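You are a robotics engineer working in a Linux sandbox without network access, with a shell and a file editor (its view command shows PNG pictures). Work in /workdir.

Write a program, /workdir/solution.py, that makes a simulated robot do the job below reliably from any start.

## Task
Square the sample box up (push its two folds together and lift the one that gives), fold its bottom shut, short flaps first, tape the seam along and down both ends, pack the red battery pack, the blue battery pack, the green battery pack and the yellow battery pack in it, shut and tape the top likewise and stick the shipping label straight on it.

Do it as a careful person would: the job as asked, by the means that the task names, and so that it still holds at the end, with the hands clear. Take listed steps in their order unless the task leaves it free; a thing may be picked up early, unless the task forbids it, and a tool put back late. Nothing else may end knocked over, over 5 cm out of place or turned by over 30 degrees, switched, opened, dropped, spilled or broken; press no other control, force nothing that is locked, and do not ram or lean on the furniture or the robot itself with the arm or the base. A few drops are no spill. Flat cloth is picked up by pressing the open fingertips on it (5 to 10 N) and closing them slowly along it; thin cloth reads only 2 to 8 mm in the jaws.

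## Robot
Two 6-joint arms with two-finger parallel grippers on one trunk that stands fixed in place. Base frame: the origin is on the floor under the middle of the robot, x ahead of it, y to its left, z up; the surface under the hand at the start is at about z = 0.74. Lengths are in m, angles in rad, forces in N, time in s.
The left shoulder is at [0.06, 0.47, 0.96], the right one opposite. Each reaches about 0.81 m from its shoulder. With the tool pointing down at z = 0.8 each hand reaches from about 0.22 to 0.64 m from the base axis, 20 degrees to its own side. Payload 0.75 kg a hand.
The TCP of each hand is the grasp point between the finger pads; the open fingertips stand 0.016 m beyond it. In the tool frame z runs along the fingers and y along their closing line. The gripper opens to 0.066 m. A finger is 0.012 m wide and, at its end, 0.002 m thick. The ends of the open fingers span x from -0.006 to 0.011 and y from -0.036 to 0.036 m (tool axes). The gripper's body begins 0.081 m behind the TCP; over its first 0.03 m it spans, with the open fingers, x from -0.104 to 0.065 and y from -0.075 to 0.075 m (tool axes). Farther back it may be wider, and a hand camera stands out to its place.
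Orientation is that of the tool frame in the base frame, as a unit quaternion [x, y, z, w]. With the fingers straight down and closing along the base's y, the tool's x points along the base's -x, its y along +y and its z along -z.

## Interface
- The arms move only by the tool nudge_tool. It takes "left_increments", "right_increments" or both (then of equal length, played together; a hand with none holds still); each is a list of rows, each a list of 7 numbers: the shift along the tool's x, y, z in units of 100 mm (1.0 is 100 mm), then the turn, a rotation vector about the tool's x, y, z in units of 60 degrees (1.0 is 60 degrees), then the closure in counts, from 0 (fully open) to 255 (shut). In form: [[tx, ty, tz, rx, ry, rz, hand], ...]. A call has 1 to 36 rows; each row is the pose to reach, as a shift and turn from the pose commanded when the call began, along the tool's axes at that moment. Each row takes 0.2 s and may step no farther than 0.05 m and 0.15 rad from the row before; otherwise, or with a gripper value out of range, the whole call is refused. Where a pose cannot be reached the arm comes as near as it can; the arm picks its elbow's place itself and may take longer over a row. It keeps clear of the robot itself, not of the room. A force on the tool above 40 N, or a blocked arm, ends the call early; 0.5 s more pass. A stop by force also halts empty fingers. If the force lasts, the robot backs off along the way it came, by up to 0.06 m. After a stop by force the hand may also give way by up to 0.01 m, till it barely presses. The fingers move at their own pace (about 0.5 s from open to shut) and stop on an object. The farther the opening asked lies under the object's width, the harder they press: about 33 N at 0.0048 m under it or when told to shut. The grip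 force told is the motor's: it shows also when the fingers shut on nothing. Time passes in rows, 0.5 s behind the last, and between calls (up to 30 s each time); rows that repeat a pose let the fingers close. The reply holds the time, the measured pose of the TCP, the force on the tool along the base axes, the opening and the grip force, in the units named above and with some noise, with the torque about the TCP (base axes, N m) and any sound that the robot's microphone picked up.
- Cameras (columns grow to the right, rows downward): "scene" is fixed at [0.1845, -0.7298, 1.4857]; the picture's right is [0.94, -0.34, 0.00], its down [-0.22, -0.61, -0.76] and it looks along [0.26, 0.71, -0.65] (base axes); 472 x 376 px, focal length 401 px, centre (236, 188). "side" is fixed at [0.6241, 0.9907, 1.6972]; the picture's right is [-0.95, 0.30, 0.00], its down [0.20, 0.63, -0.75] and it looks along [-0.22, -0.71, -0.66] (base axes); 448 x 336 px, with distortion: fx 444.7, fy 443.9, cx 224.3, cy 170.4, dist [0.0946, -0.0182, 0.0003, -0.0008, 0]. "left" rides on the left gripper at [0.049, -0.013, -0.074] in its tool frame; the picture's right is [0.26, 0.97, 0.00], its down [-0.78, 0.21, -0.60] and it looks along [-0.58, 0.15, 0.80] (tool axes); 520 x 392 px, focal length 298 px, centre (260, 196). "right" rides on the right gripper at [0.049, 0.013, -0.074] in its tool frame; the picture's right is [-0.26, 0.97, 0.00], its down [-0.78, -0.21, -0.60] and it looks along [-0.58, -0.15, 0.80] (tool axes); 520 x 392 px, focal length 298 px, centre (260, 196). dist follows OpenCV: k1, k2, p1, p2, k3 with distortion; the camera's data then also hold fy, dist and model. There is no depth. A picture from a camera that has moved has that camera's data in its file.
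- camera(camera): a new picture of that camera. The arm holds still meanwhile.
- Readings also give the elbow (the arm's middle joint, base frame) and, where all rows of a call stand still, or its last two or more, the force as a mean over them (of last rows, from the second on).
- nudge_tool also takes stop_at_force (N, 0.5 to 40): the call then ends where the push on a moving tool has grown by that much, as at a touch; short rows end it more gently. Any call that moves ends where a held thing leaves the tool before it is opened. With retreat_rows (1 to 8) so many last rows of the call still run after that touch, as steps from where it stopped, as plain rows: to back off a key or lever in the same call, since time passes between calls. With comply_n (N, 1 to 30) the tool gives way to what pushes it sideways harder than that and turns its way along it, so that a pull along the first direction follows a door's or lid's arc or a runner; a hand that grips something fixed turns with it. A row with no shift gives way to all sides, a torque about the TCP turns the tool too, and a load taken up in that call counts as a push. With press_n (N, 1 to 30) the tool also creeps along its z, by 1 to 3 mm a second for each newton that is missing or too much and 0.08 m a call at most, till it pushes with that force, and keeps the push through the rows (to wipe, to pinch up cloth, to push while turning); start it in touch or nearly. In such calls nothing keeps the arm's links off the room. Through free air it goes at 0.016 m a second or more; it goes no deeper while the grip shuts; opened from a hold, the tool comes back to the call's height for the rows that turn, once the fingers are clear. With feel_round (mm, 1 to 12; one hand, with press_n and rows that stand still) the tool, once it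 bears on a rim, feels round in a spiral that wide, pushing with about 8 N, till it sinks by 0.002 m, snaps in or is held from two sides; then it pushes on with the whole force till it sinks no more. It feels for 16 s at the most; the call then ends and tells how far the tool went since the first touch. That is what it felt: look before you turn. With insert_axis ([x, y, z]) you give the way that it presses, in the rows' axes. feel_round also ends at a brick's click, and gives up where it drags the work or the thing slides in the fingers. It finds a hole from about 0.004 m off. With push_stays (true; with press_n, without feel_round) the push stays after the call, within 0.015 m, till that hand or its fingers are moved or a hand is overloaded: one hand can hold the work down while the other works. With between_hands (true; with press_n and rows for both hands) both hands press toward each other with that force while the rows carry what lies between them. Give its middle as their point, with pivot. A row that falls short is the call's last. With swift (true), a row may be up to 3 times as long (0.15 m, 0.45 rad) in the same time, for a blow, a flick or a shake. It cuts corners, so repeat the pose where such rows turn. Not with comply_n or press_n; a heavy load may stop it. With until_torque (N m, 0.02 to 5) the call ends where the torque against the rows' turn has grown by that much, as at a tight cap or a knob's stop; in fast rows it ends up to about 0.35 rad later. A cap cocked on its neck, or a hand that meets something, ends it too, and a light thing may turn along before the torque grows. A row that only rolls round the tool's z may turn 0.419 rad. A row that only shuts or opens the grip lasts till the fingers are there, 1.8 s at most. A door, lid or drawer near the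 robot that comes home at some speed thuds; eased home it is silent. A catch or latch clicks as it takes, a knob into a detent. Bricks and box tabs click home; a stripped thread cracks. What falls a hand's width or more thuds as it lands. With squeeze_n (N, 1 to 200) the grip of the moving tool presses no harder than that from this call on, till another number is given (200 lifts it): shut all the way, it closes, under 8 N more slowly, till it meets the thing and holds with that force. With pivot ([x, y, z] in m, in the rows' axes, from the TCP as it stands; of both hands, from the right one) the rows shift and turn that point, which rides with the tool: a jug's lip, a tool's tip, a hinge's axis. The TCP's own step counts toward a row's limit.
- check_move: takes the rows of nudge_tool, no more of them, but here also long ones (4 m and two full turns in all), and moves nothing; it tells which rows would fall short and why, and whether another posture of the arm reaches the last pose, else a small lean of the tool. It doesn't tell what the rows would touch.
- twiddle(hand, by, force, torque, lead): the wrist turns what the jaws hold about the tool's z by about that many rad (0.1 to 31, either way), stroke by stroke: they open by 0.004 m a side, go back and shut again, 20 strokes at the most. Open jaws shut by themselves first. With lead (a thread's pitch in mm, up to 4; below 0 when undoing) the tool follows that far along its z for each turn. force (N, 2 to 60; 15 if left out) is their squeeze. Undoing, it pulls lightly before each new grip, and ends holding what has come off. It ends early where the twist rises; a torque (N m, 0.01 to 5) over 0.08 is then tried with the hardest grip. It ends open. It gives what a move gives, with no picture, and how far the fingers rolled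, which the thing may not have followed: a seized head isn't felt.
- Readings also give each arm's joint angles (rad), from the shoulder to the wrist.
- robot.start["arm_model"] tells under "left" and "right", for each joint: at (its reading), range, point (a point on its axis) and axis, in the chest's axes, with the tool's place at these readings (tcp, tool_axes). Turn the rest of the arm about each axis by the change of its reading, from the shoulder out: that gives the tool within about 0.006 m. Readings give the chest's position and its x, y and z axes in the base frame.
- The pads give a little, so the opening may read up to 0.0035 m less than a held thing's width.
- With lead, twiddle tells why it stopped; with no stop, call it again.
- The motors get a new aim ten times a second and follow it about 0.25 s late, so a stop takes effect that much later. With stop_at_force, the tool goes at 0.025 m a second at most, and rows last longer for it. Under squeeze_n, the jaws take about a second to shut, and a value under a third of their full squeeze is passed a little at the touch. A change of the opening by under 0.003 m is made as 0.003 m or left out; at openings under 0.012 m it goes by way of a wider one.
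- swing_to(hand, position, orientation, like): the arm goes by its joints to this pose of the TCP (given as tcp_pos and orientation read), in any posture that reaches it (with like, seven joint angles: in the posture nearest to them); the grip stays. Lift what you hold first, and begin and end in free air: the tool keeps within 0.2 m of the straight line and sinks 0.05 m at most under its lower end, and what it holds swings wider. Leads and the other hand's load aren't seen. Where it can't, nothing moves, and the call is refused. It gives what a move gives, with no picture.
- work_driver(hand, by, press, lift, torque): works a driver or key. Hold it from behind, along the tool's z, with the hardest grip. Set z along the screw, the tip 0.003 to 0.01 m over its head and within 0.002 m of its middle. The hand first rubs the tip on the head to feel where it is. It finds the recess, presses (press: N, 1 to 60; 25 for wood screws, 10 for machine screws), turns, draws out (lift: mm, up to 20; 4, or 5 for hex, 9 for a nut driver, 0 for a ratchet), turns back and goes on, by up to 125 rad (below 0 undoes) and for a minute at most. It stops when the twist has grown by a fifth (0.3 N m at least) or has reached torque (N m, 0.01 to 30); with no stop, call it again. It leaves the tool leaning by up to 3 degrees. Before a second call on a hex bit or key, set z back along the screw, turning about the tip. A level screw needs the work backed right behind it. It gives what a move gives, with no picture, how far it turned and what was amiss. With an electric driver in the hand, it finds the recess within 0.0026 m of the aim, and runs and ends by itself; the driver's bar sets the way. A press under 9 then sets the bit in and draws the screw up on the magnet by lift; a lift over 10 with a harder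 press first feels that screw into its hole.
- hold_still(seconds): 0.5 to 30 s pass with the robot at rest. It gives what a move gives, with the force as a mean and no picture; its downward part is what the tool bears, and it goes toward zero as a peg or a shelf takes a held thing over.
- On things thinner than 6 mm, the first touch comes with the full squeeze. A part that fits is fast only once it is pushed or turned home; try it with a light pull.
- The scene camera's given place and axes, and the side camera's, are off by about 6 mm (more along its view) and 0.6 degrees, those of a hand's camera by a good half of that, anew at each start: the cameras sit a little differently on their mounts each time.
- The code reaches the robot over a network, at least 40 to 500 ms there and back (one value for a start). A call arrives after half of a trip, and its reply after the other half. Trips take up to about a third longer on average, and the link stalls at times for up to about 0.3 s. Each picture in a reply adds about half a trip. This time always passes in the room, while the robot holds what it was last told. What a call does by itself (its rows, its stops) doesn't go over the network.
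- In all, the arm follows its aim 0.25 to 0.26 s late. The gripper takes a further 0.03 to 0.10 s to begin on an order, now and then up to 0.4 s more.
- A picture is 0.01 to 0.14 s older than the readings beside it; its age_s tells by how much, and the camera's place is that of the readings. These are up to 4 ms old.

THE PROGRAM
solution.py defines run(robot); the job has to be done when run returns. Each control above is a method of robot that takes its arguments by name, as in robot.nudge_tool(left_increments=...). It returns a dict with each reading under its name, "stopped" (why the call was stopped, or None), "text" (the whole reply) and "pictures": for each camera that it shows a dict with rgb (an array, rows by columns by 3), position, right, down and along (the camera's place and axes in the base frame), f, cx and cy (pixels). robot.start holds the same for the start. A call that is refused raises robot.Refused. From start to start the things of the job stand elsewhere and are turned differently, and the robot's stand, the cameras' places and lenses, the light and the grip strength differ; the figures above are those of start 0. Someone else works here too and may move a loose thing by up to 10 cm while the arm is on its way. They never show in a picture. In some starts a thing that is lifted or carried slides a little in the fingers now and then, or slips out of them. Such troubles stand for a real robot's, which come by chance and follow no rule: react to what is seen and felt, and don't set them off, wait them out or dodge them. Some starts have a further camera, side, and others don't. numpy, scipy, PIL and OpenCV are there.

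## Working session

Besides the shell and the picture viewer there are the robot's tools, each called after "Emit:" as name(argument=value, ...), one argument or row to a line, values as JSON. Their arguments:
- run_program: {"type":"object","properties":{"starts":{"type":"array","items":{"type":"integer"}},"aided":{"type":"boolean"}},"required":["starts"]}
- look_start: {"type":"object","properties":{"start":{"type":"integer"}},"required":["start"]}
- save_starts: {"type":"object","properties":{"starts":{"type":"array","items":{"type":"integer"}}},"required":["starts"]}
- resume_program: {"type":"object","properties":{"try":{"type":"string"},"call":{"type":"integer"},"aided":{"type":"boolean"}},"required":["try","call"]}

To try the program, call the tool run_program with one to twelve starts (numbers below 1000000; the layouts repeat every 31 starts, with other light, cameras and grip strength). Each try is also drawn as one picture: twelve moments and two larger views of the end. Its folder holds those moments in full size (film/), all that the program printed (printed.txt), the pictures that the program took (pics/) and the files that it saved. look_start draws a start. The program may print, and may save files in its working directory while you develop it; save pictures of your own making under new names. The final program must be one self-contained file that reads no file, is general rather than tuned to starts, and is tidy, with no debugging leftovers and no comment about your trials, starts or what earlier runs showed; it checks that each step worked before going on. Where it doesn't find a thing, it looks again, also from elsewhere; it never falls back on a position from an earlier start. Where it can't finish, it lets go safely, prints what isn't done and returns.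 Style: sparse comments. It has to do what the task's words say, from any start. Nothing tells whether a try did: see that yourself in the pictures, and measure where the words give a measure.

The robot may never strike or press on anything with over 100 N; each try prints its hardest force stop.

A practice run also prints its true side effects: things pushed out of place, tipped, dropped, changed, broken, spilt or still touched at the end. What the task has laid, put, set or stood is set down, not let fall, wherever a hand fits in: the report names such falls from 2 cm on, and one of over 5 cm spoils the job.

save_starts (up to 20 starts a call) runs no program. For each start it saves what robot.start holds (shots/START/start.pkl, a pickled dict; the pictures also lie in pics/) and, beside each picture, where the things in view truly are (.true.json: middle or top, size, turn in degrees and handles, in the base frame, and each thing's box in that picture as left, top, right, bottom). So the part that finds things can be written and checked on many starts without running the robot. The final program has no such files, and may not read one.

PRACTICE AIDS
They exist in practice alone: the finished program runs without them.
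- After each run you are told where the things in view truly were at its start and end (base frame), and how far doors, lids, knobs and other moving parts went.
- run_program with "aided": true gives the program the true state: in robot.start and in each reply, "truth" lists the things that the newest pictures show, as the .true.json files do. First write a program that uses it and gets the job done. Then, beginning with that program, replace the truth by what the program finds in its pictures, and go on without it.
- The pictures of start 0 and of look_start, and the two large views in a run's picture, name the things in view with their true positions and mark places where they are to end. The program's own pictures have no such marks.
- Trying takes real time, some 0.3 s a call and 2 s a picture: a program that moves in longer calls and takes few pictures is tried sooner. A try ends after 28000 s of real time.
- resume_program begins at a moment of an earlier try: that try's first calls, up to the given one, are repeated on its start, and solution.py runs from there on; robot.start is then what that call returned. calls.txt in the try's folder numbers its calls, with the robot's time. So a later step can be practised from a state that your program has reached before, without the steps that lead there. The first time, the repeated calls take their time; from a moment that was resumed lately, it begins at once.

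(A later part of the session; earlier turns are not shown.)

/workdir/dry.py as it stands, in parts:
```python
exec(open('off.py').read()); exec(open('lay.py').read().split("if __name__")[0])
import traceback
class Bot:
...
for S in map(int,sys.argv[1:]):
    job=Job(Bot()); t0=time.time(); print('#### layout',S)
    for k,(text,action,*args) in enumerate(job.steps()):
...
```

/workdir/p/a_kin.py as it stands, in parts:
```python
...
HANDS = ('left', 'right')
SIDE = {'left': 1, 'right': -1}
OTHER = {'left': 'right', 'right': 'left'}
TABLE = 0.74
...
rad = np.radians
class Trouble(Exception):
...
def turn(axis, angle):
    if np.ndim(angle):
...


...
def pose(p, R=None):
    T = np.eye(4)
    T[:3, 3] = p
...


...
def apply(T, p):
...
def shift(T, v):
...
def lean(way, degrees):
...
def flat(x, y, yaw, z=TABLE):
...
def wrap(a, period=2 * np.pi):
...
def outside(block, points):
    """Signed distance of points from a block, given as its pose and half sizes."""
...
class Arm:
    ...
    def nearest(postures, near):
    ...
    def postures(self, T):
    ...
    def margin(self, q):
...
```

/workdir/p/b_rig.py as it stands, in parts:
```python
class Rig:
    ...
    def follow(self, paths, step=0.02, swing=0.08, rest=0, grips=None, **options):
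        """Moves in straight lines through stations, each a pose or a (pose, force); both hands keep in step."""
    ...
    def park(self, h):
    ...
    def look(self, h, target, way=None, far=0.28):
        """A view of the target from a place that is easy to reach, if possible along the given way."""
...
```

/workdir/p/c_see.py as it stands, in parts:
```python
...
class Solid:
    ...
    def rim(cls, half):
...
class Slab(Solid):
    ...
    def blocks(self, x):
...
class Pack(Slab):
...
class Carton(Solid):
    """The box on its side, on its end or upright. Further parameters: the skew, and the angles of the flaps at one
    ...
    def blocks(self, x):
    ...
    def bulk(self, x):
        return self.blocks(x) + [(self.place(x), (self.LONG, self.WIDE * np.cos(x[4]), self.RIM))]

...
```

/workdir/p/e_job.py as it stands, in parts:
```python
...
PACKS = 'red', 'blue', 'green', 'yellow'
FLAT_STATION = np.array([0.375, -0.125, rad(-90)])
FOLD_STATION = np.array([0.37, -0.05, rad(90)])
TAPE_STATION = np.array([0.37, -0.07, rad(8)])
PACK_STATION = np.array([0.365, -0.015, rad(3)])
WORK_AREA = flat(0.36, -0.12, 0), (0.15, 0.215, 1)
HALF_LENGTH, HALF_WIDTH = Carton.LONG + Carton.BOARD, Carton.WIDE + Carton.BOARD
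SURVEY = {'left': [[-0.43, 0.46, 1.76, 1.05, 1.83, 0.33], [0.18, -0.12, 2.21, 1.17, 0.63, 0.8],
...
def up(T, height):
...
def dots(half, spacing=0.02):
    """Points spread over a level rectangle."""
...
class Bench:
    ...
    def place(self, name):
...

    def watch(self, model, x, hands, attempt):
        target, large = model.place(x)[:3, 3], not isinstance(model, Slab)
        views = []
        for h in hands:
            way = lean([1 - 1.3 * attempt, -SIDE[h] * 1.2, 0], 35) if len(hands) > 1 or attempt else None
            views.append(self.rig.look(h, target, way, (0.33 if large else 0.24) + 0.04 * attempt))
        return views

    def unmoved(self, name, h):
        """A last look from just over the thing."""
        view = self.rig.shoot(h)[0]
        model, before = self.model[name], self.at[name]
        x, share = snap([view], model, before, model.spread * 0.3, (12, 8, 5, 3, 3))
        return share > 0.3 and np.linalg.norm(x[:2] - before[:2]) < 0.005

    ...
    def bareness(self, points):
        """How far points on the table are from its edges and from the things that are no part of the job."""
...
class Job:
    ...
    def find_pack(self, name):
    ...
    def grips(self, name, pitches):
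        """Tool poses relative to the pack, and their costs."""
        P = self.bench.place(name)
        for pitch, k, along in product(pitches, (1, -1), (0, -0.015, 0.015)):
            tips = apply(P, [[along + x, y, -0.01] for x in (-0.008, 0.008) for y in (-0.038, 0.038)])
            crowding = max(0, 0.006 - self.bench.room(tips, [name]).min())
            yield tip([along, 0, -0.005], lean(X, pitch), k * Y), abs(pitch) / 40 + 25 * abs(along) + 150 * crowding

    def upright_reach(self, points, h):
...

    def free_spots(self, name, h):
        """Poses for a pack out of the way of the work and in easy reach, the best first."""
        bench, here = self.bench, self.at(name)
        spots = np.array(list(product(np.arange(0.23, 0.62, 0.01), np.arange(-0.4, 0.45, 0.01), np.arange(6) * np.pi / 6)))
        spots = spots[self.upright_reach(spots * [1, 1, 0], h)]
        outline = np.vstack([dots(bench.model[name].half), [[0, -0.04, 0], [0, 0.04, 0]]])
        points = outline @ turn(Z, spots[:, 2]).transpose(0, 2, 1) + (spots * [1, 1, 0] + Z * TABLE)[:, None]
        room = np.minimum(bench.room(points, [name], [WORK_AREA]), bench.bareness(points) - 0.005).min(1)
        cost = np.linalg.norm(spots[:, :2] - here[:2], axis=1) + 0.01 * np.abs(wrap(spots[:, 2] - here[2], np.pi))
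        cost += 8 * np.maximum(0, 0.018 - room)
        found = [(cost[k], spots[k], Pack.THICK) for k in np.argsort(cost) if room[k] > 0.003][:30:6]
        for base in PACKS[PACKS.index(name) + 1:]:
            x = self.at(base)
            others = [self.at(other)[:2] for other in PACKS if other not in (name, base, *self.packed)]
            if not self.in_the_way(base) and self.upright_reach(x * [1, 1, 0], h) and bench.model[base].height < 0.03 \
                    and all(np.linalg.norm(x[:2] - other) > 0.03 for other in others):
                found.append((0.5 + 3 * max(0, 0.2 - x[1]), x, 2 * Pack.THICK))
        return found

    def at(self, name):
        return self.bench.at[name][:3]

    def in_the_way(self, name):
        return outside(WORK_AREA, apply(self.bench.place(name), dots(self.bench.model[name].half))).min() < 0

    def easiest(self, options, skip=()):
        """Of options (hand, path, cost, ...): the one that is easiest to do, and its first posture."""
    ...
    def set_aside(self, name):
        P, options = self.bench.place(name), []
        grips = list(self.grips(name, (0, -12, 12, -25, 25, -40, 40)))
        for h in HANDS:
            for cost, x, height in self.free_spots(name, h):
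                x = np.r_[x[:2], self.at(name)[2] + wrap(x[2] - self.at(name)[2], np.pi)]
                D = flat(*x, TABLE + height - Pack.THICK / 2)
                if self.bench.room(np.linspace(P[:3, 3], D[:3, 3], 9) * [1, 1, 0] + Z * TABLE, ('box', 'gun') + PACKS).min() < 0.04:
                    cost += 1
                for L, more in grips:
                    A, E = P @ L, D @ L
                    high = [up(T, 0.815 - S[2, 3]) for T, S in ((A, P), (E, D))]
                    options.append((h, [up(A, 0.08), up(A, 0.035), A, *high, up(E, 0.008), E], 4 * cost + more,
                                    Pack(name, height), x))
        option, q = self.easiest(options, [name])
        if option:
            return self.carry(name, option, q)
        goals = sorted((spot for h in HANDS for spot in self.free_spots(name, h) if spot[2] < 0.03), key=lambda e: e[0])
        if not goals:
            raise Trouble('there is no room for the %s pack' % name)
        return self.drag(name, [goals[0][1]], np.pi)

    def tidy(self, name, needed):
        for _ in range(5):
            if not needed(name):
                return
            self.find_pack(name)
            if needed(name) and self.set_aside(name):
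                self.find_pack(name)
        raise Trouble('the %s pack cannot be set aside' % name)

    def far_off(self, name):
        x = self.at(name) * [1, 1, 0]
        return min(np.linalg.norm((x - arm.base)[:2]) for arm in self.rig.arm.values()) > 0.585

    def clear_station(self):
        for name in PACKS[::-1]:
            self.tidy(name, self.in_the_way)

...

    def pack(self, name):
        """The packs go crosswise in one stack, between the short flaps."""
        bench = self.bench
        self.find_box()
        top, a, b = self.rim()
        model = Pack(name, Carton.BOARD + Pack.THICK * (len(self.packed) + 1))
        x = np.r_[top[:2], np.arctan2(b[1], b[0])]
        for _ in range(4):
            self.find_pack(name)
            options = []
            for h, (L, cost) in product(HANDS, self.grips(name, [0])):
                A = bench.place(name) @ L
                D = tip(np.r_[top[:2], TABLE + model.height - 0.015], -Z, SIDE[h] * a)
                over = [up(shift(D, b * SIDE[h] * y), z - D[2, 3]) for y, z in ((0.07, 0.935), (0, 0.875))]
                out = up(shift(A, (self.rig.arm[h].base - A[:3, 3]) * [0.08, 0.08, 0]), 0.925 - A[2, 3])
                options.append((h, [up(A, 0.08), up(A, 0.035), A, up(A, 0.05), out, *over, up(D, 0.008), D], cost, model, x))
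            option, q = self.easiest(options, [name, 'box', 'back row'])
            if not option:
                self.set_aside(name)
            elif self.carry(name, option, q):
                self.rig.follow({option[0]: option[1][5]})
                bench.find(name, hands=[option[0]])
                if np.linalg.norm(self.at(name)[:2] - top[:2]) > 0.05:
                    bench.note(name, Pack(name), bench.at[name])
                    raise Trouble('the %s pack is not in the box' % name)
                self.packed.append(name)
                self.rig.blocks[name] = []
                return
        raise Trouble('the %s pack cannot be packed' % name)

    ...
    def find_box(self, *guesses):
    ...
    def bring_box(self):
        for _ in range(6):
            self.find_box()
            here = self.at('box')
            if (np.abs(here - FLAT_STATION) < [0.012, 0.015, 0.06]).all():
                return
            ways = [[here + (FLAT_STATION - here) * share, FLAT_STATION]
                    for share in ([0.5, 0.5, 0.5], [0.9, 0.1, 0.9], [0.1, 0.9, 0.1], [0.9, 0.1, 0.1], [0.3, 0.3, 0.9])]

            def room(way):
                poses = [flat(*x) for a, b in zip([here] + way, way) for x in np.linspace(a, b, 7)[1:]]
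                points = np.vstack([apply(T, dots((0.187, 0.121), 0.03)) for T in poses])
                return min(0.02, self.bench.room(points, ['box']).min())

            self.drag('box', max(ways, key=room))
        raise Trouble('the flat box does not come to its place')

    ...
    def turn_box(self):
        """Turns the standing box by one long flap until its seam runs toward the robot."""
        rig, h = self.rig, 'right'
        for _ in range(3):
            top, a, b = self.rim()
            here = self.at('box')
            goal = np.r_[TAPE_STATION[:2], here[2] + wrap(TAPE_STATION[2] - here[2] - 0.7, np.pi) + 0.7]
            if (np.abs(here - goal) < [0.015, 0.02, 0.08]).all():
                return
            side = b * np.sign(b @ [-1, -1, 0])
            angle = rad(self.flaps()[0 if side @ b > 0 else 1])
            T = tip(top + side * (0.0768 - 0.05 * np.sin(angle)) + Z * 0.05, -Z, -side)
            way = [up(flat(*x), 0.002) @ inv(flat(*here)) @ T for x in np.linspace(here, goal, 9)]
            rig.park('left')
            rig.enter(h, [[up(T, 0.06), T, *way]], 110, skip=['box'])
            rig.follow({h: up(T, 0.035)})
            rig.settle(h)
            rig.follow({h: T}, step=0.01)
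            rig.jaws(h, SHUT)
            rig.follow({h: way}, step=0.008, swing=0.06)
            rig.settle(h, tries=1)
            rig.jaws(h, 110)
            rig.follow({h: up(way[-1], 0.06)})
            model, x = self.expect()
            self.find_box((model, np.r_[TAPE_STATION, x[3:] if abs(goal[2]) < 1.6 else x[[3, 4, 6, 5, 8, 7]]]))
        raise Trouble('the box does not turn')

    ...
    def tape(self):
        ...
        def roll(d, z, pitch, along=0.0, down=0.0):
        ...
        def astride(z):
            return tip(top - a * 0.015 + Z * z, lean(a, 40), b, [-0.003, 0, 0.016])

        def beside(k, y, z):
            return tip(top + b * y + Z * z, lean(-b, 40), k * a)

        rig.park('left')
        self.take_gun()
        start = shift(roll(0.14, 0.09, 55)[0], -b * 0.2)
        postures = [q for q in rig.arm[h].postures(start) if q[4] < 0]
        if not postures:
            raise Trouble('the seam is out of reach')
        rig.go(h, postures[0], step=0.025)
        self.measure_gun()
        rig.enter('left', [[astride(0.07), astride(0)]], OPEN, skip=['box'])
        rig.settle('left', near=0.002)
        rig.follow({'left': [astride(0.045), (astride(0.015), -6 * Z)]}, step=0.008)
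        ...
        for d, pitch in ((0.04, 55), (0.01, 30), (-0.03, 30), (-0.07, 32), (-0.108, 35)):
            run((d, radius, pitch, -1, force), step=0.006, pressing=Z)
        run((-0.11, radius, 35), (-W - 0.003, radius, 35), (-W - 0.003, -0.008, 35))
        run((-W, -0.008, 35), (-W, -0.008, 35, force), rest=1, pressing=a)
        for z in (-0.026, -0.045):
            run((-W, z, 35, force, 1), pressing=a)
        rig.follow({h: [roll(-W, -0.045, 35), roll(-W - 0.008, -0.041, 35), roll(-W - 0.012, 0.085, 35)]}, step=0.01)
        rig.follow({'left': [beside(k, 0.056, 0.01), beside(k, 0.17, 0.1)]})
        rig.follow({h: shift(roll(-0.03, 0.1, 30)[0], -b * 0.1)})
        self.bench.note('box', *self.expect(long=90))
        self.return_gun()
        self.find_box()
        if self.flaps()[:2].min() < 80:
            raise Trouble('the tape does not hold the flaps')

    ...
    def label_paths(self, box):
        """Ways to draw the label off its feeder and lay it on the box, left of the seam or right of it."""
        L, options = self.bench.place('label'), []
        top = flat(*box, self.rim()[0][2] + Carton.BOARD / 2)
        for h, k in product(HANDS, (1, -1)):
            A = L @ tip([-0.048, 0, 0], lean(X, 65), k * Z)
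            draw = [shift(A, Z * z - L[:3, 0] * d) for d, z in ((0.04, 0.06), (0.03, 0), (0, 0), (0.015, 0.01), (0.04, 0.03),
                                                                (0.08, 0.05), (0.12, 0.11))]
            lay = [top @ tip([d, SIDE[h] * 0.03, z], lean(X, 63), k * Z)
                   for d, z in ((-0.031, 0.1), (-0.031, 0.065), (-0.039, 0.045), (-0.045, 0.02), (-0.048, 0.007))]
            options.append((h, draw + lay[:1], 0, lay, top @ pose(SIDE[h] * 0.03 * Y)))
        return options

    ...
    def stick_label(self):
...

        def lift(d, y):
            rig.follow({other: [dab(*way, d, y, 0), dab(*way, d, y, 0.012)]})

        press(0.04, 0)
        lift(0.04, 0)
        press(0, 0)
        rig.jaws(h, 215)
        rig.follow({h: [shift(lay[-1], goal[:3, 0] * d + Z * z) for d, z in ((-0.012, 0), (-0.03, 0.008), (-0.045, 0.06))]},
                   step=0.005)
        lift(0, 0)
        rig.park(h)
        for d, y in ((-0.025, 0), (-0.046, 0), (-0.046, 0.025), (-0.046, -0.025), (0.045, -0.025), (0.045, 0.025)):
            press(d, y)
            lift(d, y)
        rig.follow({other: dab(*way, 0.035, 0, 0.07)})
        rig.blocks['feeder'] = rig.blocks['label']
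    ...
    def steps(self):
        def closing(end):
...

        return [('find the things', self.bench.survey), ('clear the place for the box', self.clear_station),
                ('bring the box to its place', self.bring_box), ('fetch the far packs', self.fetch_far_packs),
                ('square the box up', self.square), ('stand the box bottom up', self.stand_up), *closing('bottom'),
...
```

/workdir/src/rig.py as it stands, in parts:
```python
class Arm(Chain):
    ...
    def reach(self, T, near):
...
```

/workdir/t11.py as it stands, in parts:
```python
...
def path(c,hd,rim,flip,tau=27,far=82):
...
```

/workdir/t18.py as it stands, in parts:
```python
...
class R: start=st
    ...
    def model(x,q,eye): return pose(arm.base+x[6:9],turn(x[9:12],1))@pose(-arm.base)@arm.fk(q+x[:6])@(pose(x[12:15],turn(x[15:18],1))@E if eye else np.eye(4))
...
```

```bash
cd /workdir; cat > ed.py <<'E'
def sub(f,a,b):
    f='/workdir/p/'+f; s=open(f).read(); assert s.count(a)==1,(f,s.count(a),a); open(f,'w').write(s.replace(a,b))
def cut(f,a,b,new):
    f='/workdir/p/'+f; s=open(f).read(); i=s.index(a); j=s.index(b,i+1) if b else len(s); open(f,'w').write(s[:i]+new+s[j:])
E
python3 - <<'E'
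from ed import *
f='e_job.py'
sub(f,"np.array([0.37, -0.07, rad(8)])","np.array([0.362, -0.04, 0])"); sub(f,"[0.37, -0.05, rad(90)]","[0.365, -0.045, rad(90)]"); sub(f,"-0.015, rad(3)]","-0.015, rad(2)]")
sub(f,"[0.015, 0.02, 0.08]","[0.012, 0.015, 0.06]")
sub(f,"shift(roll(0.14, 0.09, 55)[0], -b * 0.2)","shift(roll(0.14, 0.07, 65)[0], -b * 0.14)")
sub(f,"rig.follow({h: shift(roll(-0.03, 0.1, 30)[0], -b * 0.1)})","rig.follow({h: shift(roll(-0.03, 0.09, 35)[0], -b * 0.08)})")
E
(python3 dry.py 0 1 2 3 4 5 6 7 8 9 10 11 12 13 14 15 > v/d1.txt 2>&1 &  python3 dry.py 16 17 18 19 20 21 22 23 24 25 26 27 28 29 30 > v/d2.txt 2>&1; wait); cat v/d1.txt v/d2.txt | cut -c1-260 | head -70
```

```text
#### layout 0
  packs [('r', 0.3, 0.31, -67, 1), ('b', 0.47, 0.15, 0, 1), ('g', 0.33, 0.13, 167, 1), ('y', 0.46, 0.24, 10, 1)]
9 tape the bottom 1s [] the right hand cannot reach [ 0.2  -0.11  1.13] [('tape', 758), ('follow', 90)]
  6 s cpu, 299 s robot, box [ 0.362 -0.04   0.   ]
#### layout 1
2 bring the box to its place 0s [] the left hand cannot work at [ 0.3  -0.29  0.99] [('bring_box', 379), ('find_box', 360), ('find', 27)]
  9 s cpu, 60 s robot, box [ 0.322 -0.261 -1.449]
#### layout 2
  packs [('r', 0.34, 0.36, 30, 1), ('b', 0.52, 0.18, -10, 1), ('g', 0.35, 0.27, -150, 1), ('y', 0.37, 0.16, 0, 1)]
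9 tape the bottom 1s [] the right hand cannot reach [ 0.2  -0.11  1.13] [('tape', 758), ('follow', 90)]
  8 s cpu, 319 s robot, box [ 0.362 -0.04   0.   ]
#### layout 3
  packs [('r', 0.57, -0.22, 90, 1), ('b', 0.54, 0.19, -120, 1), ('g', 0.3, 0.17, 90, 1), ('y', 0.42, 0.19, 0, 1)]
9 tape the bottom 0s [] the right hand cannot reach [ 0.2  -0.11  1.13] [('tape', 758), ('follow', 90)]
  12 s cpu, 366 s robot, box [ 0.362 -0.04   0.   ]
#### layout 4
2 bring the box to its place 0s [] the left hand cannot work at [ 0.37 -0.27  0.99] [('bring_box', 379), ('find_box', 360), ('find', 27)]
  3 s cpu, 42 s robot, box [ 0.388 -0.241 -1.117]
#### layout 5
  packs [('r', 0.5, 0.24, -4, 1), ('b', 0.34, 0.23, 91, 1), ('g', 0.49, 0.16, 30, 1), ('y', 0.37, 0.14, 0, 1)]
9 tape the bottom 0s [] the right hand cannot reach [ 0.2  -0.11  1.13] [('tape', 758), ('follow', 90)]
  6 s cpu, 322 s robot, box [ 0.362 -0.04   0.   ]
#### layout 6
2 bring the box to its place 0s [] the left hand cannot work at [ 0.38 -0.27  0.99] [('bring_box', 379), ('find_box', 360), ('find', 27)]
  7 s cpu, 65 s robot, box [ 0.396 -0.241 -1.623]
#### layout 7
  packs [('r', 0.29, 0.35, 0, 1), ('b', 0.3, 0.27, 30, 1), ('g', 0.33, 0.16, 0, 1), ('y', 0.46, 0.16, 0, 1)]
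9 tape the bottom 0s [] the right hand cannot reach [ 0.2  -0.11  1.13] [('tape', 758), ('follow', 90)]
  12 s cpu, 357 s robot, box [ 0.362 -0.04   0.   ]
#### layout 8
3 fetch the far packs 2s [('fetch_far_packs:302', 'r', 'margin 0.00')] 
  packs [('r', 0.44, 0.17, 178, 1), ('b', 0.3, 0.24, 106, 1), ('g', 0.57, -0.22, 90, 1), ('y', 0.32, 0.14, 0, 1)]
9 tape the bottom 0s [] the right hand cannot reach [ 0.2  -0.11  1.13] [('tape', 758), ('follow', 90)]
  6 s cpu, 330 s robot, box [ 0.362 -0.04   0.   ]
#### layout 9
2 bring the box to its place 0s [] the left hand cannot work at [ 0.43 -0.22  0.99] [('bring_box', 379), ('find_box', 360), ('find', 27)]
  4 s cpu, 47 s robot, box [ 0.455 -0.19  -1.571]
#### layout 10
1 clear the place for the box 8s [] Traceback (most recent call last):
  File "/workdir/p/e_job.py", line 275, in set_aside
    option, q = self.easiest(options, [name])
                ~~~~~~~~~~~~^^^^^^^^^^^^^^^^^
  File "/workdir/p/e_job.py", line 217, in easiest
    k, q, cost = self.rig.choose(h, [option[1] for option in own], [option[2] for option in own],
                 ~~~~~~~~~~~~~~~^^^^^^^^^^^^^^^^^^^^^^^^^^^^^^^^^^^^^^^^^^^^^^^^^^^^^^^^^^^^^^^^^
                                 (*skip, OTHER[h]))
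                                 ^^^^^^^^^^^^^^^^^^
  File "/workdir/p/b_rig.py", line 187, in choose
    raise Trouble('the %s hand cannot work at %s' % (h, paths[0][-1][:3, 3].round(2)))
                                                        ~~~~~^^^
IndexError: list index out of range

  8 s cpu, 73 s robot, box [ 0.42  -0.325 -1.571]
#### layout 11
  packs [('r', 0.32, 0.28, -150, 1), ('b', 0.32, 0.19, 10, 1), ('g', 0.57, -0.22, -90, 1), ('y', 0.45, 0.21, -150, 1)]
9 tape the bottom 1s [] the right hand cannot reach [ 0.2  -0.11  1.13] [('tape', 758), ('follow', 90)]
  9 s cpu, 358 s robot, box [ 0.362 -0.04   0.   ]
#### layout 12
1 clear the place for the box 8s [] Traceback (most recent call last):
  File "/workdir/p/e_job.py", line 275, in set_aside
    option, q = self.easiest(options, [name])
                ~~~~~~~~~~~~^^^^^^^^^^^^^^^^^
  File "/workdir/p/e_job.py", line 217, in easiest
    k, q, cost = self.rig.choose(h, [option[1] for option in own], [option[2] for option in own],
                 ~~~~~~~~~~~~~~~^^^^^^^^^^^^^^^^^^^^^^^^^^^^^^^^^^^^^^^^^^^^^^^^^^^^^^^^^^^^^^^^^
                                 (*skip, OTHER[h]))
                                 ^^^^^^^^^^^^^^^^^^
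  File "/workdir/p/b_rig.py", line 187, in choose
    raise Trouble('the %s hand cannot work at %s' % (h, paths[0][-1][:3, 3].round(2)))
                                                        ~~~~~^^^
```

```bash
cd /workdir; python3 - <<'E'
from ed import *
f='e_job.py'
sub(f,"        rig.follow({h: shift(roll(-0.03, 0.09, 35)[0], -b * 0.08)})\n","")
cut(f,"    def watch(","    def unmoved(",'''    def watch(self, model, x, hands, attempt):
        """A view for each of the hands from its side, by the other hand if it cannot get there."""
        target, far, views = model.place(x)[:3, 3], (0.24 if isinstance(model, Slab) else 0.33) + 0.04 * attempt, []
        for h in hands:
            way = lean([1 - 1.3 * attempt, -SIDE[h] * 1.2, 0], 35) if len(hands) > 1 or attempt else None
            try:
                views.append(self.rig.look(h, target, way, far))
            except Trouble:
                self.rig.park(h)
                views.append(self.rig.look(OTHER[h], target, way, far))
        return views

''')
cut(f,"    def free_spots(","    def at(",'''    def free_spots(self, name, h):
        """Costs, poses and heights for a pack out of the way of the work and in easy reach."""
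        bench, here = self.bench, self.at(name)
        spots = np.array(list(product(np.arange(0.23, 0.62, 0.01), np.arange(-0.4, 0.45, 0.01), np.arange(6) * np.pi / 6)))
        spots = spots[self.upright_reach(spots * [1, 1, 0], h)]
        body, fingers = (local @ turn(Z, spots[:, 2]).transpose(0, 2, 1) + (spots * [1, 1, 0] + Z * TABLE)[:, None]
                         for local in (dots(bench.model[name].half), dots((0.008, 0.04), 1)))
        room = np.min([bench.room(body, [name], [WORK_AREA]).min(1), bench.bareness(body).min(1) - 0.003,
                       bench.room(fingers, [name]).min(1), bench.bareness(fingers).min(1)], 0)
        cost = np.linalg.norm(spots[:, :2] - here[:2], axis=1) + 0.01 * np.abs(wrap(spots[:, 2] - here[2], np.pi))
        cost += 6 * np.maximum(0, 0.015 - room)
        found = [(cost[k], spots[k], Pack.THICK) for k in np.argsort(cost) if room[k] > 0.003][:24:6]
        for base in PACKS[PACKS.index(name) + 1:]:
            x, height = self.at(base), bench.model[base].height + Pack.THICK
            if not self.in_the_way(base) and self.upright_reach(x * [1, 1, 0], h) and not self.covered(base):
                found.append((0.1 + 10 * height + 3 * max(0, 0.2 - x[1]), x, height))
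        return found

    def covered(self, name):
        return any(self.bench.model[other].height > self.bench.model[name].height
                   and np.linalg.norm(self.at(other)[:2] - self.at(name)[:2]) < 0.03 for other in PACKS)

''')
sub(f,"""                    high = [up(T, 0.815 - S[2, 3]) for T, S in ((A, P), (E, D))]
""","""                    high = [up(T, level - S[2, 3]) for T, S in ((A, P), (E, D))]
""")
sub(f,"""        P, options = self.bench.place(name), []
""","""        P, options = self.bench.place(name), []
        level = TABLE + 0.03 + max(self.bench.model[other].height for other in PACKS if other not in self.packed)
""")
cut(f,"    def tidy(","    def far_off(",'''    def tidy(self, needed):
        """Sets packs aside, the last to be packed first, so that they can lie on one another if room is short."""
        for _ in range(12):
            names = [name for name in PACKS[::-1] if needed(name) and not self.covered(name)]
            if not names:
                return
            name = next((name for name in names if any(self.free_spots(name, h) for h in HANDS)), None)
            if name is None:
                raise Trouble('there is no room for the packs')
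            self.find_pack(name)
            if needed(name) and self.set_aside(name):
                self.find_pack(name)
        raise Trouble('the packs cannot be set aside')

''')
cut(f,"    def clear_station(","    def pack(","")
sub(f,"('clear the place for the box', self.clear_station)","('clear the place for the box', self.tidy, self.in_the_way)")
sub(f,"('fetch the far packs', self.fetch_far_packs)","('fetch the far packs', self.tidy, self.far_off)")
sub('b_rig.py',"raise Trouble('the %s hand cannot work at %s' % (h, paths[0][-1][:3, 3].round(2)))","raise Trouble('the %s hand cannot get to its work' % h)")
E
(python3 dry.py 0 1 2 3 4 5 6 7 8 9 10 11 12 13 14 15 > v/d1.txt 2>&1 &  python3 dry.py 16 17 18 19 20 21 22 23 24 25 26 27 28 29 30 > v/d2.txt 2>&1; wait); cat v/d1.txt v/d2.txt | grep -v "packs \[" | cut -c1-260 | head -90
```

```text
Still running in the background as job /tmp/bash_jobs.1000/c672fbd16d1d (pid 5843).
```

```bash
cd /workdir; sleep 20; cat v/d1.txt v/d2.txt | grep -v "packs \[" | cut -c1-260 | head -90; ps aux | grep dry.py | head
```

```text
#### layout 16
15 pack the green battery pack 15s [] the green pack cannot be packed [('pack', 337)]
  32 s cpu, 625 s robot, box [ 0.365 -0.025  0.035]
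#### layout 17
13 pack the red battery pack 32s [] the red pack cannot be packed [('pack', 337)]
  44 s cpu, 535 s robot, box [ 0.365 -0.015  0.035]
#### layout 18
17 fold the short top flaps 0s [('fold_short_flaps:574', 'r', 'margin 0.01'), ('fold_short_flaps:576', 'r', 'margin 0.02')] 
21 stick the label on 1s [('stick_label:837', 'l', 'platform -0.010')] 
  18 s cpu, 850 s robot, box [ 0.365 -0.025  0.035]
#### layout 19
15 pack the green battery pack 24s [] the green pack cannot be packed [('pack', 337)]
  36 s cpu, 553 s robot, box [ 0.365 -0.015  0.035]
#### layout 20
14 pack the blue battery pack 28s [] the blue pack cannot be packed [('pack', 337)]
  46 s cpu, 578 s robot, box [ 0.365 -0.015  0.035]
#### layout 21
14 pack the blue battery pack 27s [] the blue pack cannot be packed [('pack', 337)]
  42 s cpu, 580 s robot, box [ 0.365 -0.015  0.035]
#### layout 22
15 pack the green battery pack 25s [] the green pack cannot be packed [('pack', 337)]
  37 s cpu, 560 s robot, box [ 0.365 -0.015  0.035]
#### layout 23
4 square the box up 0s [] the left hand cannot get to its work [('square', 435), ('both', 403), ('choose', 187)]
  13 s cpu, 122 s robot, box [ 0.375 -0.125 -1.571]
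#### layout 24
16 pack the yellow battery pack 13s [] the yellow pack cannot be packed [('pack', 337)]
  24 s cpu, 584 s robot, box [ 0.365 -0.015  0.035]
#### layout 25
17 fold the short top flaps 0s [('fold_short_flaps:574', 'r', 'margin 0.01'), ('fold_short_flaps:576', 'r', 'margin 0.03')] 
21 stick the label on 1s [('stick_label:837', 'l', 'platform -0.010')] 
  15 s cpu, 820 s robot, box [ 0.365 -0.015  0.035]
#### layout 26
16 pack the yellow battery pack 27s [] the yellow pack cannot be packed [('pack', 337)]
  47 s cpu, 639 s robot, box [ 0.365 -0.015  0.035]
#### layout 27
17 fold the short top flaps 0s [('fold_short_flaps:574', 'r', 'margin 0.01'), ('fold_short_flaps:576', 'r', 'margin 0.03')] 
21 stick the label on 0s [('stick_label:837', 'l', 'platform -0.010')] 
  12 s cpu, 814 s robot, box [ 0.365 -0.015  0.035]
#### layout 28
14 pack the blue battery pack 29s [] the blue pack cannot be packed [('pack', 337)]
  39 s cpu, 548 s robot, box [ 0.365 -0.015  0.035]
#### layout 29
3 fetch the far packs 3s [('tidy:301', 'r', 'margin 0.01')] 
15 pack the green battery pack 24s [] the green pack cannot be packed [('pack', 337)]
  36 s cpu, 571 s robot, box [ 0.365 -0.015  0.035]
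#### layout 30
13 pack the red battery pack 33s [] the red pack cannot be packed [('pack', 337)]
  41 s cpu, 485 s robot, box [ 0.365 -0.015  0.035]
agent     5978  0.0  0.0   4320  2676 ?        S    10:21   0:00 grep dry.py
```

```bash
cd /workdir; kill -INT 5847; sleep 2; cat v/d1.txt | grep -v "packs \[" | cut -c1-220 | tail -42
```

```text
(no output)
```

```bash
cd /workdir; kill 5847; sed -i 's/^import traceback$/import traceback,faulthandler/; s/    job=Job(Bot()); t0/    faulthandler.dump_traceback_later(150,exit=True); job=Job(Bot()); t0/' dry.py; cat >> dry.py <<'E'
E
cat > t26.py <<'E'
import sys; sys.argv=['x']; exec(open('dry.py').read())
S=19; job=Job(Bot()); NOTE=[]
for text,action,*args in job.steps()[:15]: action(*args)
_e=Job.easiest
def e(self,options,skip=()):
    for h,path,*_ in options[::3]:
        arm=self.rig.arm[h]
        for q in arm.postures(path[0]):
            s=''
            for T in path:
                q=arm.nearest(arm.postures(T),q) if q is not None else None
                s+=' -' if q is None else ' %.2f(%d)/%.3f'%(arm.margin(q),np.minimum(q-arm.LOW,arm.HIGH-q).argmin(),self.rig.room(h,q,TABLE+.01,False,(*skip,OTHER[h]))[0])
            print(h,s)
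    raise SystemExit
Job.easiest=e; print(job.at('green')); job.pack('green')
E
python3 t26.py; timeout 280 python3 -u dry.py 0 1 2 3 4 5 6 7 8 9 10 11 12 13 14 15 2>&1 | grep -v "packs \[\|cannot be packed\|s cpu" | cut -c1-200 | head -50
```

```text
[ 0.448   0.156  -0.1571]
left  0.58(1)/0.113 0.50(1)/0.073 0.44(1)/0.038 0.53(1)/0.088 0.81(1)/0.201 0.62(1)/0.211 0.29(1)/0.167 0.24(1)/0.123 0.23(1)/0.115
left  -0.09(3)/0.113 -0.09(3)/0.073 -0.09(3)/0.038 -0.09(3)/0.088 -0.09(3)/0.201 -0.68(5)/0.211 -0.61(5)/0.167 -0.61(5)/0.123 -0.61(5)/0.115
left  0.44(5)/0.102 0.44(5)/0.062 0.44(5)/0.035 0.44(5)/0.075 0.44(5)/0.191 0.62(1)/0.211 0.29(1)/0.167 0.24(1)/0.123 0.23(1)/0.115
left  -0.09(3)/0.102 -0.09(3)/0.062 -0.09(3)/0.035 -0.09(3)/0.075 -0.09(3)/0.191 -0.09(3)/0.211 -0.09(3)/0.167 -0.09(3)/0.123 -0.09(3)/0.115
#### layout 0
#### layout 1
#### layout 2
#### layout 3
#### layout 4
#### layout 5
#### layout 6
#### layout 7
```

```bash
cd /workdir; python3 - <<'E'
from ed import *
f='e_job.py'
sub(f,"WORK_AREA = flat(0.36, -0.12, 0), (0.15, 0.215, 1)\n","WORK_AREA = flat(0.36, -0.14, 0), (0.15, 0.235, 1)\nOPEN_BOX = flat(*PACK_STATION), (0.114, 0.127, 1)\n")
sub(f,"        spots = spots[self.upright_reach(spots * [1, 1, 0], h)]\n","        spots = spots[self.upright_reach(spots * [1, 1, 0], h) & (outside(OPEN_BOX, spots * [1, 1, 0]) > 0.09)]\n")
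sub(f,"        return outside(WORK_AREA, apply(self.bench.place(name), dots(self.bench.model[name].half))).min() < 0\n",
"""        P = self.bench.place(name)
        return outside(WORK_AREA, apply(P, dots(self.bench.model[name].half))).min() < 0 or outside(OPEN_BOX, P[:3, 3]) < 0.08
""")
sub(f,"self.easiest(options, [name, 'box', 'back row'])","self.easiest(options, [name, *self.packed])")
sub(f,"                self.rig.blocks[name] = []\n","")
sub(f,"""        for _ in range(6):
            self.find_box()
            here = self.at('box')
            if (np.abs(here - FLAT_STATION) < [0.012, 0.015, 0.06]).all():
                return
            ways = [[here + (FLAT_STATION - here) * share, FLAT_STATION]
""","""        goal = FLAT_STATION + Y * np.clip(self.at('gun')[1] + 0.46, -0.04, 0)
        for _ in range(6):
            self.find_box()
            here = self.at('box')
            if (np.abs(here - goal) < [0.012, 0.015, 0.06]).all():
                return
            ways = [[here + (goal - here) * share, goal]
""")
sub(f,"((-0.012, 0), (-0.03, 0.008), (-0.045, 0.06))","((-0.012, 0), (-0.022, 0.008), (-0.03, 0.06))")
sub(f,"        top = flat(*box, self.rim()[0][2] + Carton.BOARD / 2)\n","        top = flat(*box, self.rim()[0][2] + Carton.BOARD / 2) @ pose(0.008 * X)\n")
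sub('c_see.py',"(self.LONG, self.WIDE * np.cos(x[4]), self.RIM))]","(self.LONG, self.WIDE * np.cos(x[4]), 0.02))]")
E
cat > dryall.sh <<'E'
(timeout 560 python3 -u dry.py ${1:-0 1 2 3 4 5 6 7 8 9 10 11 12 13 14 15} > v/d1.txt 2>&1 & timeout 560 python3 -u dry.py ${2:-16 17 18 19 20 21 22 23 24 25 26 27 28 29 30} > v/d2.txt 2>&1; wait); cat v/d1.txt v/d2.txt | grep -v "packs \[\|s cpu" | cut -c1-200 | tr '\n' '~' | sed 's/~#### layout/ #/g' | tr '~' '\n' | head -60
E
sh dryall.sh
```

```text
#### layout 0
17 fold the short top flaps 0s [('fold_short_flaps:576', 'r', 'margin 0.01'), ('fold_short_flaps:578', 'r', 'margin 0.03')]  # 1
16 pack the yellow battery pack 1s [] the right hand cannot reach [ 0.37 -0.08  0.94] [('pack', 330), ('carry', 258), ('follow', 90)] # 2
17 fold the short top flaps 0s [('fold_short_flaps:576', 'r', 'margin 0.01'), ('fold_short_flaps:578', 'r', 'margin 0.03')] 
21 stick the label on 1s [('stick_label:839', 'l', 'platform -0.002')]  # 3
13 pack the red battery pack 0s [] the right hand cannot reach [ 0.37 -0.08  0.94] [('pack', 330), ('carry', 258), ('follow', 90)] # 4
17 fold the short top flaps 0s [('fold_short_flaps:576', 'r', 'margin 0.01'), ('fold_short_flaps:578', 'r', 'margin 0.03')] 
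21 stick the label on 1s [('stick_label:839', 'l', 'platform -0.002')]  # 5
17 fold the short top flaps 0s [('fold_short_flaps:576', 'r', 'margin 0.01'), ('fold_short_flaps:578', 'r', 'margin 0.03')]  # 6
17 fold the short top flaps 0s [('fold_short_flaps:576', 'r', 'margin 0.01'), ('fold_short_flaps:578', 'r', 'margin 0.03')] 
21 stick the label on 0s [('stick_label:812', 'r', 'yellow -0.003'), ('stick_label:817', 'r', 'yellow -0.004')]  # 7
17 fold the short top flaps 0s [('fold_short_flaps:576', 'r', 'margin 0.01'), ('fold_short_flaps:578', 'r', 'margin 0.03')] 
20 make way for the label 0s [] the left hand cannot get to its work [('make_way_for_label', 800), ('move_box', 492), ('both', 405)] # 8
3 fetch the far packs 2s [('tidy:303', 'r', 'margin 0.00')] 
15 pack the green battery pack 1s [] the right hand cannot reach [ 0.37 -0.08  0.94] [('pack', 330), ('carry', 258), ('follow', 90)] # 9
17 fold the short top flaps 1s [('fold_short_flaps:576', 'r', 'margin 0.01'), ('fold_short_flaps:578', 'r', 'margin 0.03')]  # 10
17 fold the short top flaps 0s [('fold_short_flaps:576', 'r', 'margin 0.01'), ('fold_short_flaps:578', 'r', 'margin 0.03')] 
20 make way for the label 0s [] the left hand cannot get to its work [('make_way_for_label', 800), ('move_box', 492), ('both', 405)] # 11
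15 pack the green battery pack 1s [] the right hand cannot reach [ 0.37 -0.08  0.94] [('pack', 330), ('carry', 258), ('follow', 90)] # 12
17 fold the short top flaps 1s [('fold_short_flaps:576', 'r', 'margin 0.01'), ('fold_short_flaps:578', 'r', 'margin 0.03')] 
20 make way for the label 0s [] the left hand cannot get to its work [('make_way_for_label', 800), ('move_box', 492), ('both', 405)] # 13
17 fold the short top flaps 1s [('fold_short_flaps:576', 'r', 'margin 0.01'), ('fold_short_flaps:578', 'r', 'margin 0.03')] 
20 make way for the label 0s [] the label is out of reach [('make_way_for_label', 801)] # 14
17 fold the short top flaps 0s [('fold_short_flaps:576', 'r', 'margin 0.01'), ('fold_short_flaps:578', 'r', 'margin 0.03')]  # 15
17 fold the short top flaps 0s [('fold_short_flaps:576', 'r', 'margin 0.01'), ('fold_short_flaps:578', 'r', 'margin 0.03')]  # 16
17 fold the short top flaps 0s [('fold_short_flaps:576', 'r', 'margin 0.01'), ('fold_short_flaps:578', 'r', 'margin 0.02')]  # 17
14 pack the blue battery pack 1s [] the right hand cannot reach [ 0.37 -0.08  0.94] [('pack', 330), ('carry', 258), ('follow', 90)] # 18
17 fold the short top flaps 0s [('fold_short_flaps:576', 'r', 'margin 0.01'), ('fold_short_flaps:578', 'r', 'margin 0.02')]  # 19
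17 fold the short top flaps 0s [('fold_short_flaps:576', 'r', 'margin 0.01'), ('fold_short_flaps:578', 'r', 'margin 0.03')] 
21 stick the label on 1s [('stick_label:839', 'l', 'platform -0.002')]  # 20
17 fold the short top flaps 1s [('fold_short_flaps:576', 'r', 'margin 0.01'), ('fold_short_flaps:578', 'r', 'margin 0.03')]  # 21
16 pack the yellow battery pack 1s [] the right hand cannot reach [ 0.37 -0.08  0.94] [('pack', 330), ('carry', 258), ('follow', 90)] # 22
11 set the box upright 0s [] the left hand cannot get to its work [('set_upright', 521), ('move_box', 492), ('both', 405)] # 23
11 set the box upright 0s [] the left hand cannot get to its work [('set_upright', 521), ('move_box', 492), ('both', 405)] # 24
17 fold the short top flaps 1s [('fold_short_flaps:576', 'r', 'margin 0.01'), ('fold_short_flaps:578', 'r', 'margin 0.03')]  # 25
17 fold the short top flaps 0s [('fold_short_flaps:576', 'r', 'margin 0.01'), ('fold_short_flaps:578', 'r', 'margin 0.03')] 
21 stick the label on 1s [('stick_label:839', 'l', 'platform -0.002')]  # 26
15 pack the green battery pack 1s [] the right hand cannot reach [ 0.37 -0.08  0.94] [('pack', 330), ('carry', 258), ('follow', 90)] # 27
17 fold the short top flaps 0s [('fold_short_flaps:576', 'r', 'margin 0.01'), ('fold_short_flaps:578', 'r', 'margin 0.03')]  # 28
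17 fold the short top flaps 0s [('fold_short_flaps:576', 'r', 'margin 0.01'), ('fold_short_flaps:578', 'r', 'margin 0.03')]  # 29
3 fetch the far packs 2s [('tidy:303', 'r', 'margin 0.01')] 
13 pack the red battery pack 1s [] the right hand cannot reach [ 0.37 -0.08  0.94] [('pack', 330), ('carry', 258), ('follow', 90)] # 30
17 fold the short top flaps 0s [('fold_short_flaps:576', 'r', 'margin 0.01'), ('fold_short_flaps:578', 'r', 'margin 0.03')] 
21 stick the label on 2s [('stick_label:839', 'l', 'platform -0.002'), ('stick_label:842', 'l', 'other arm -0.003')] 
```

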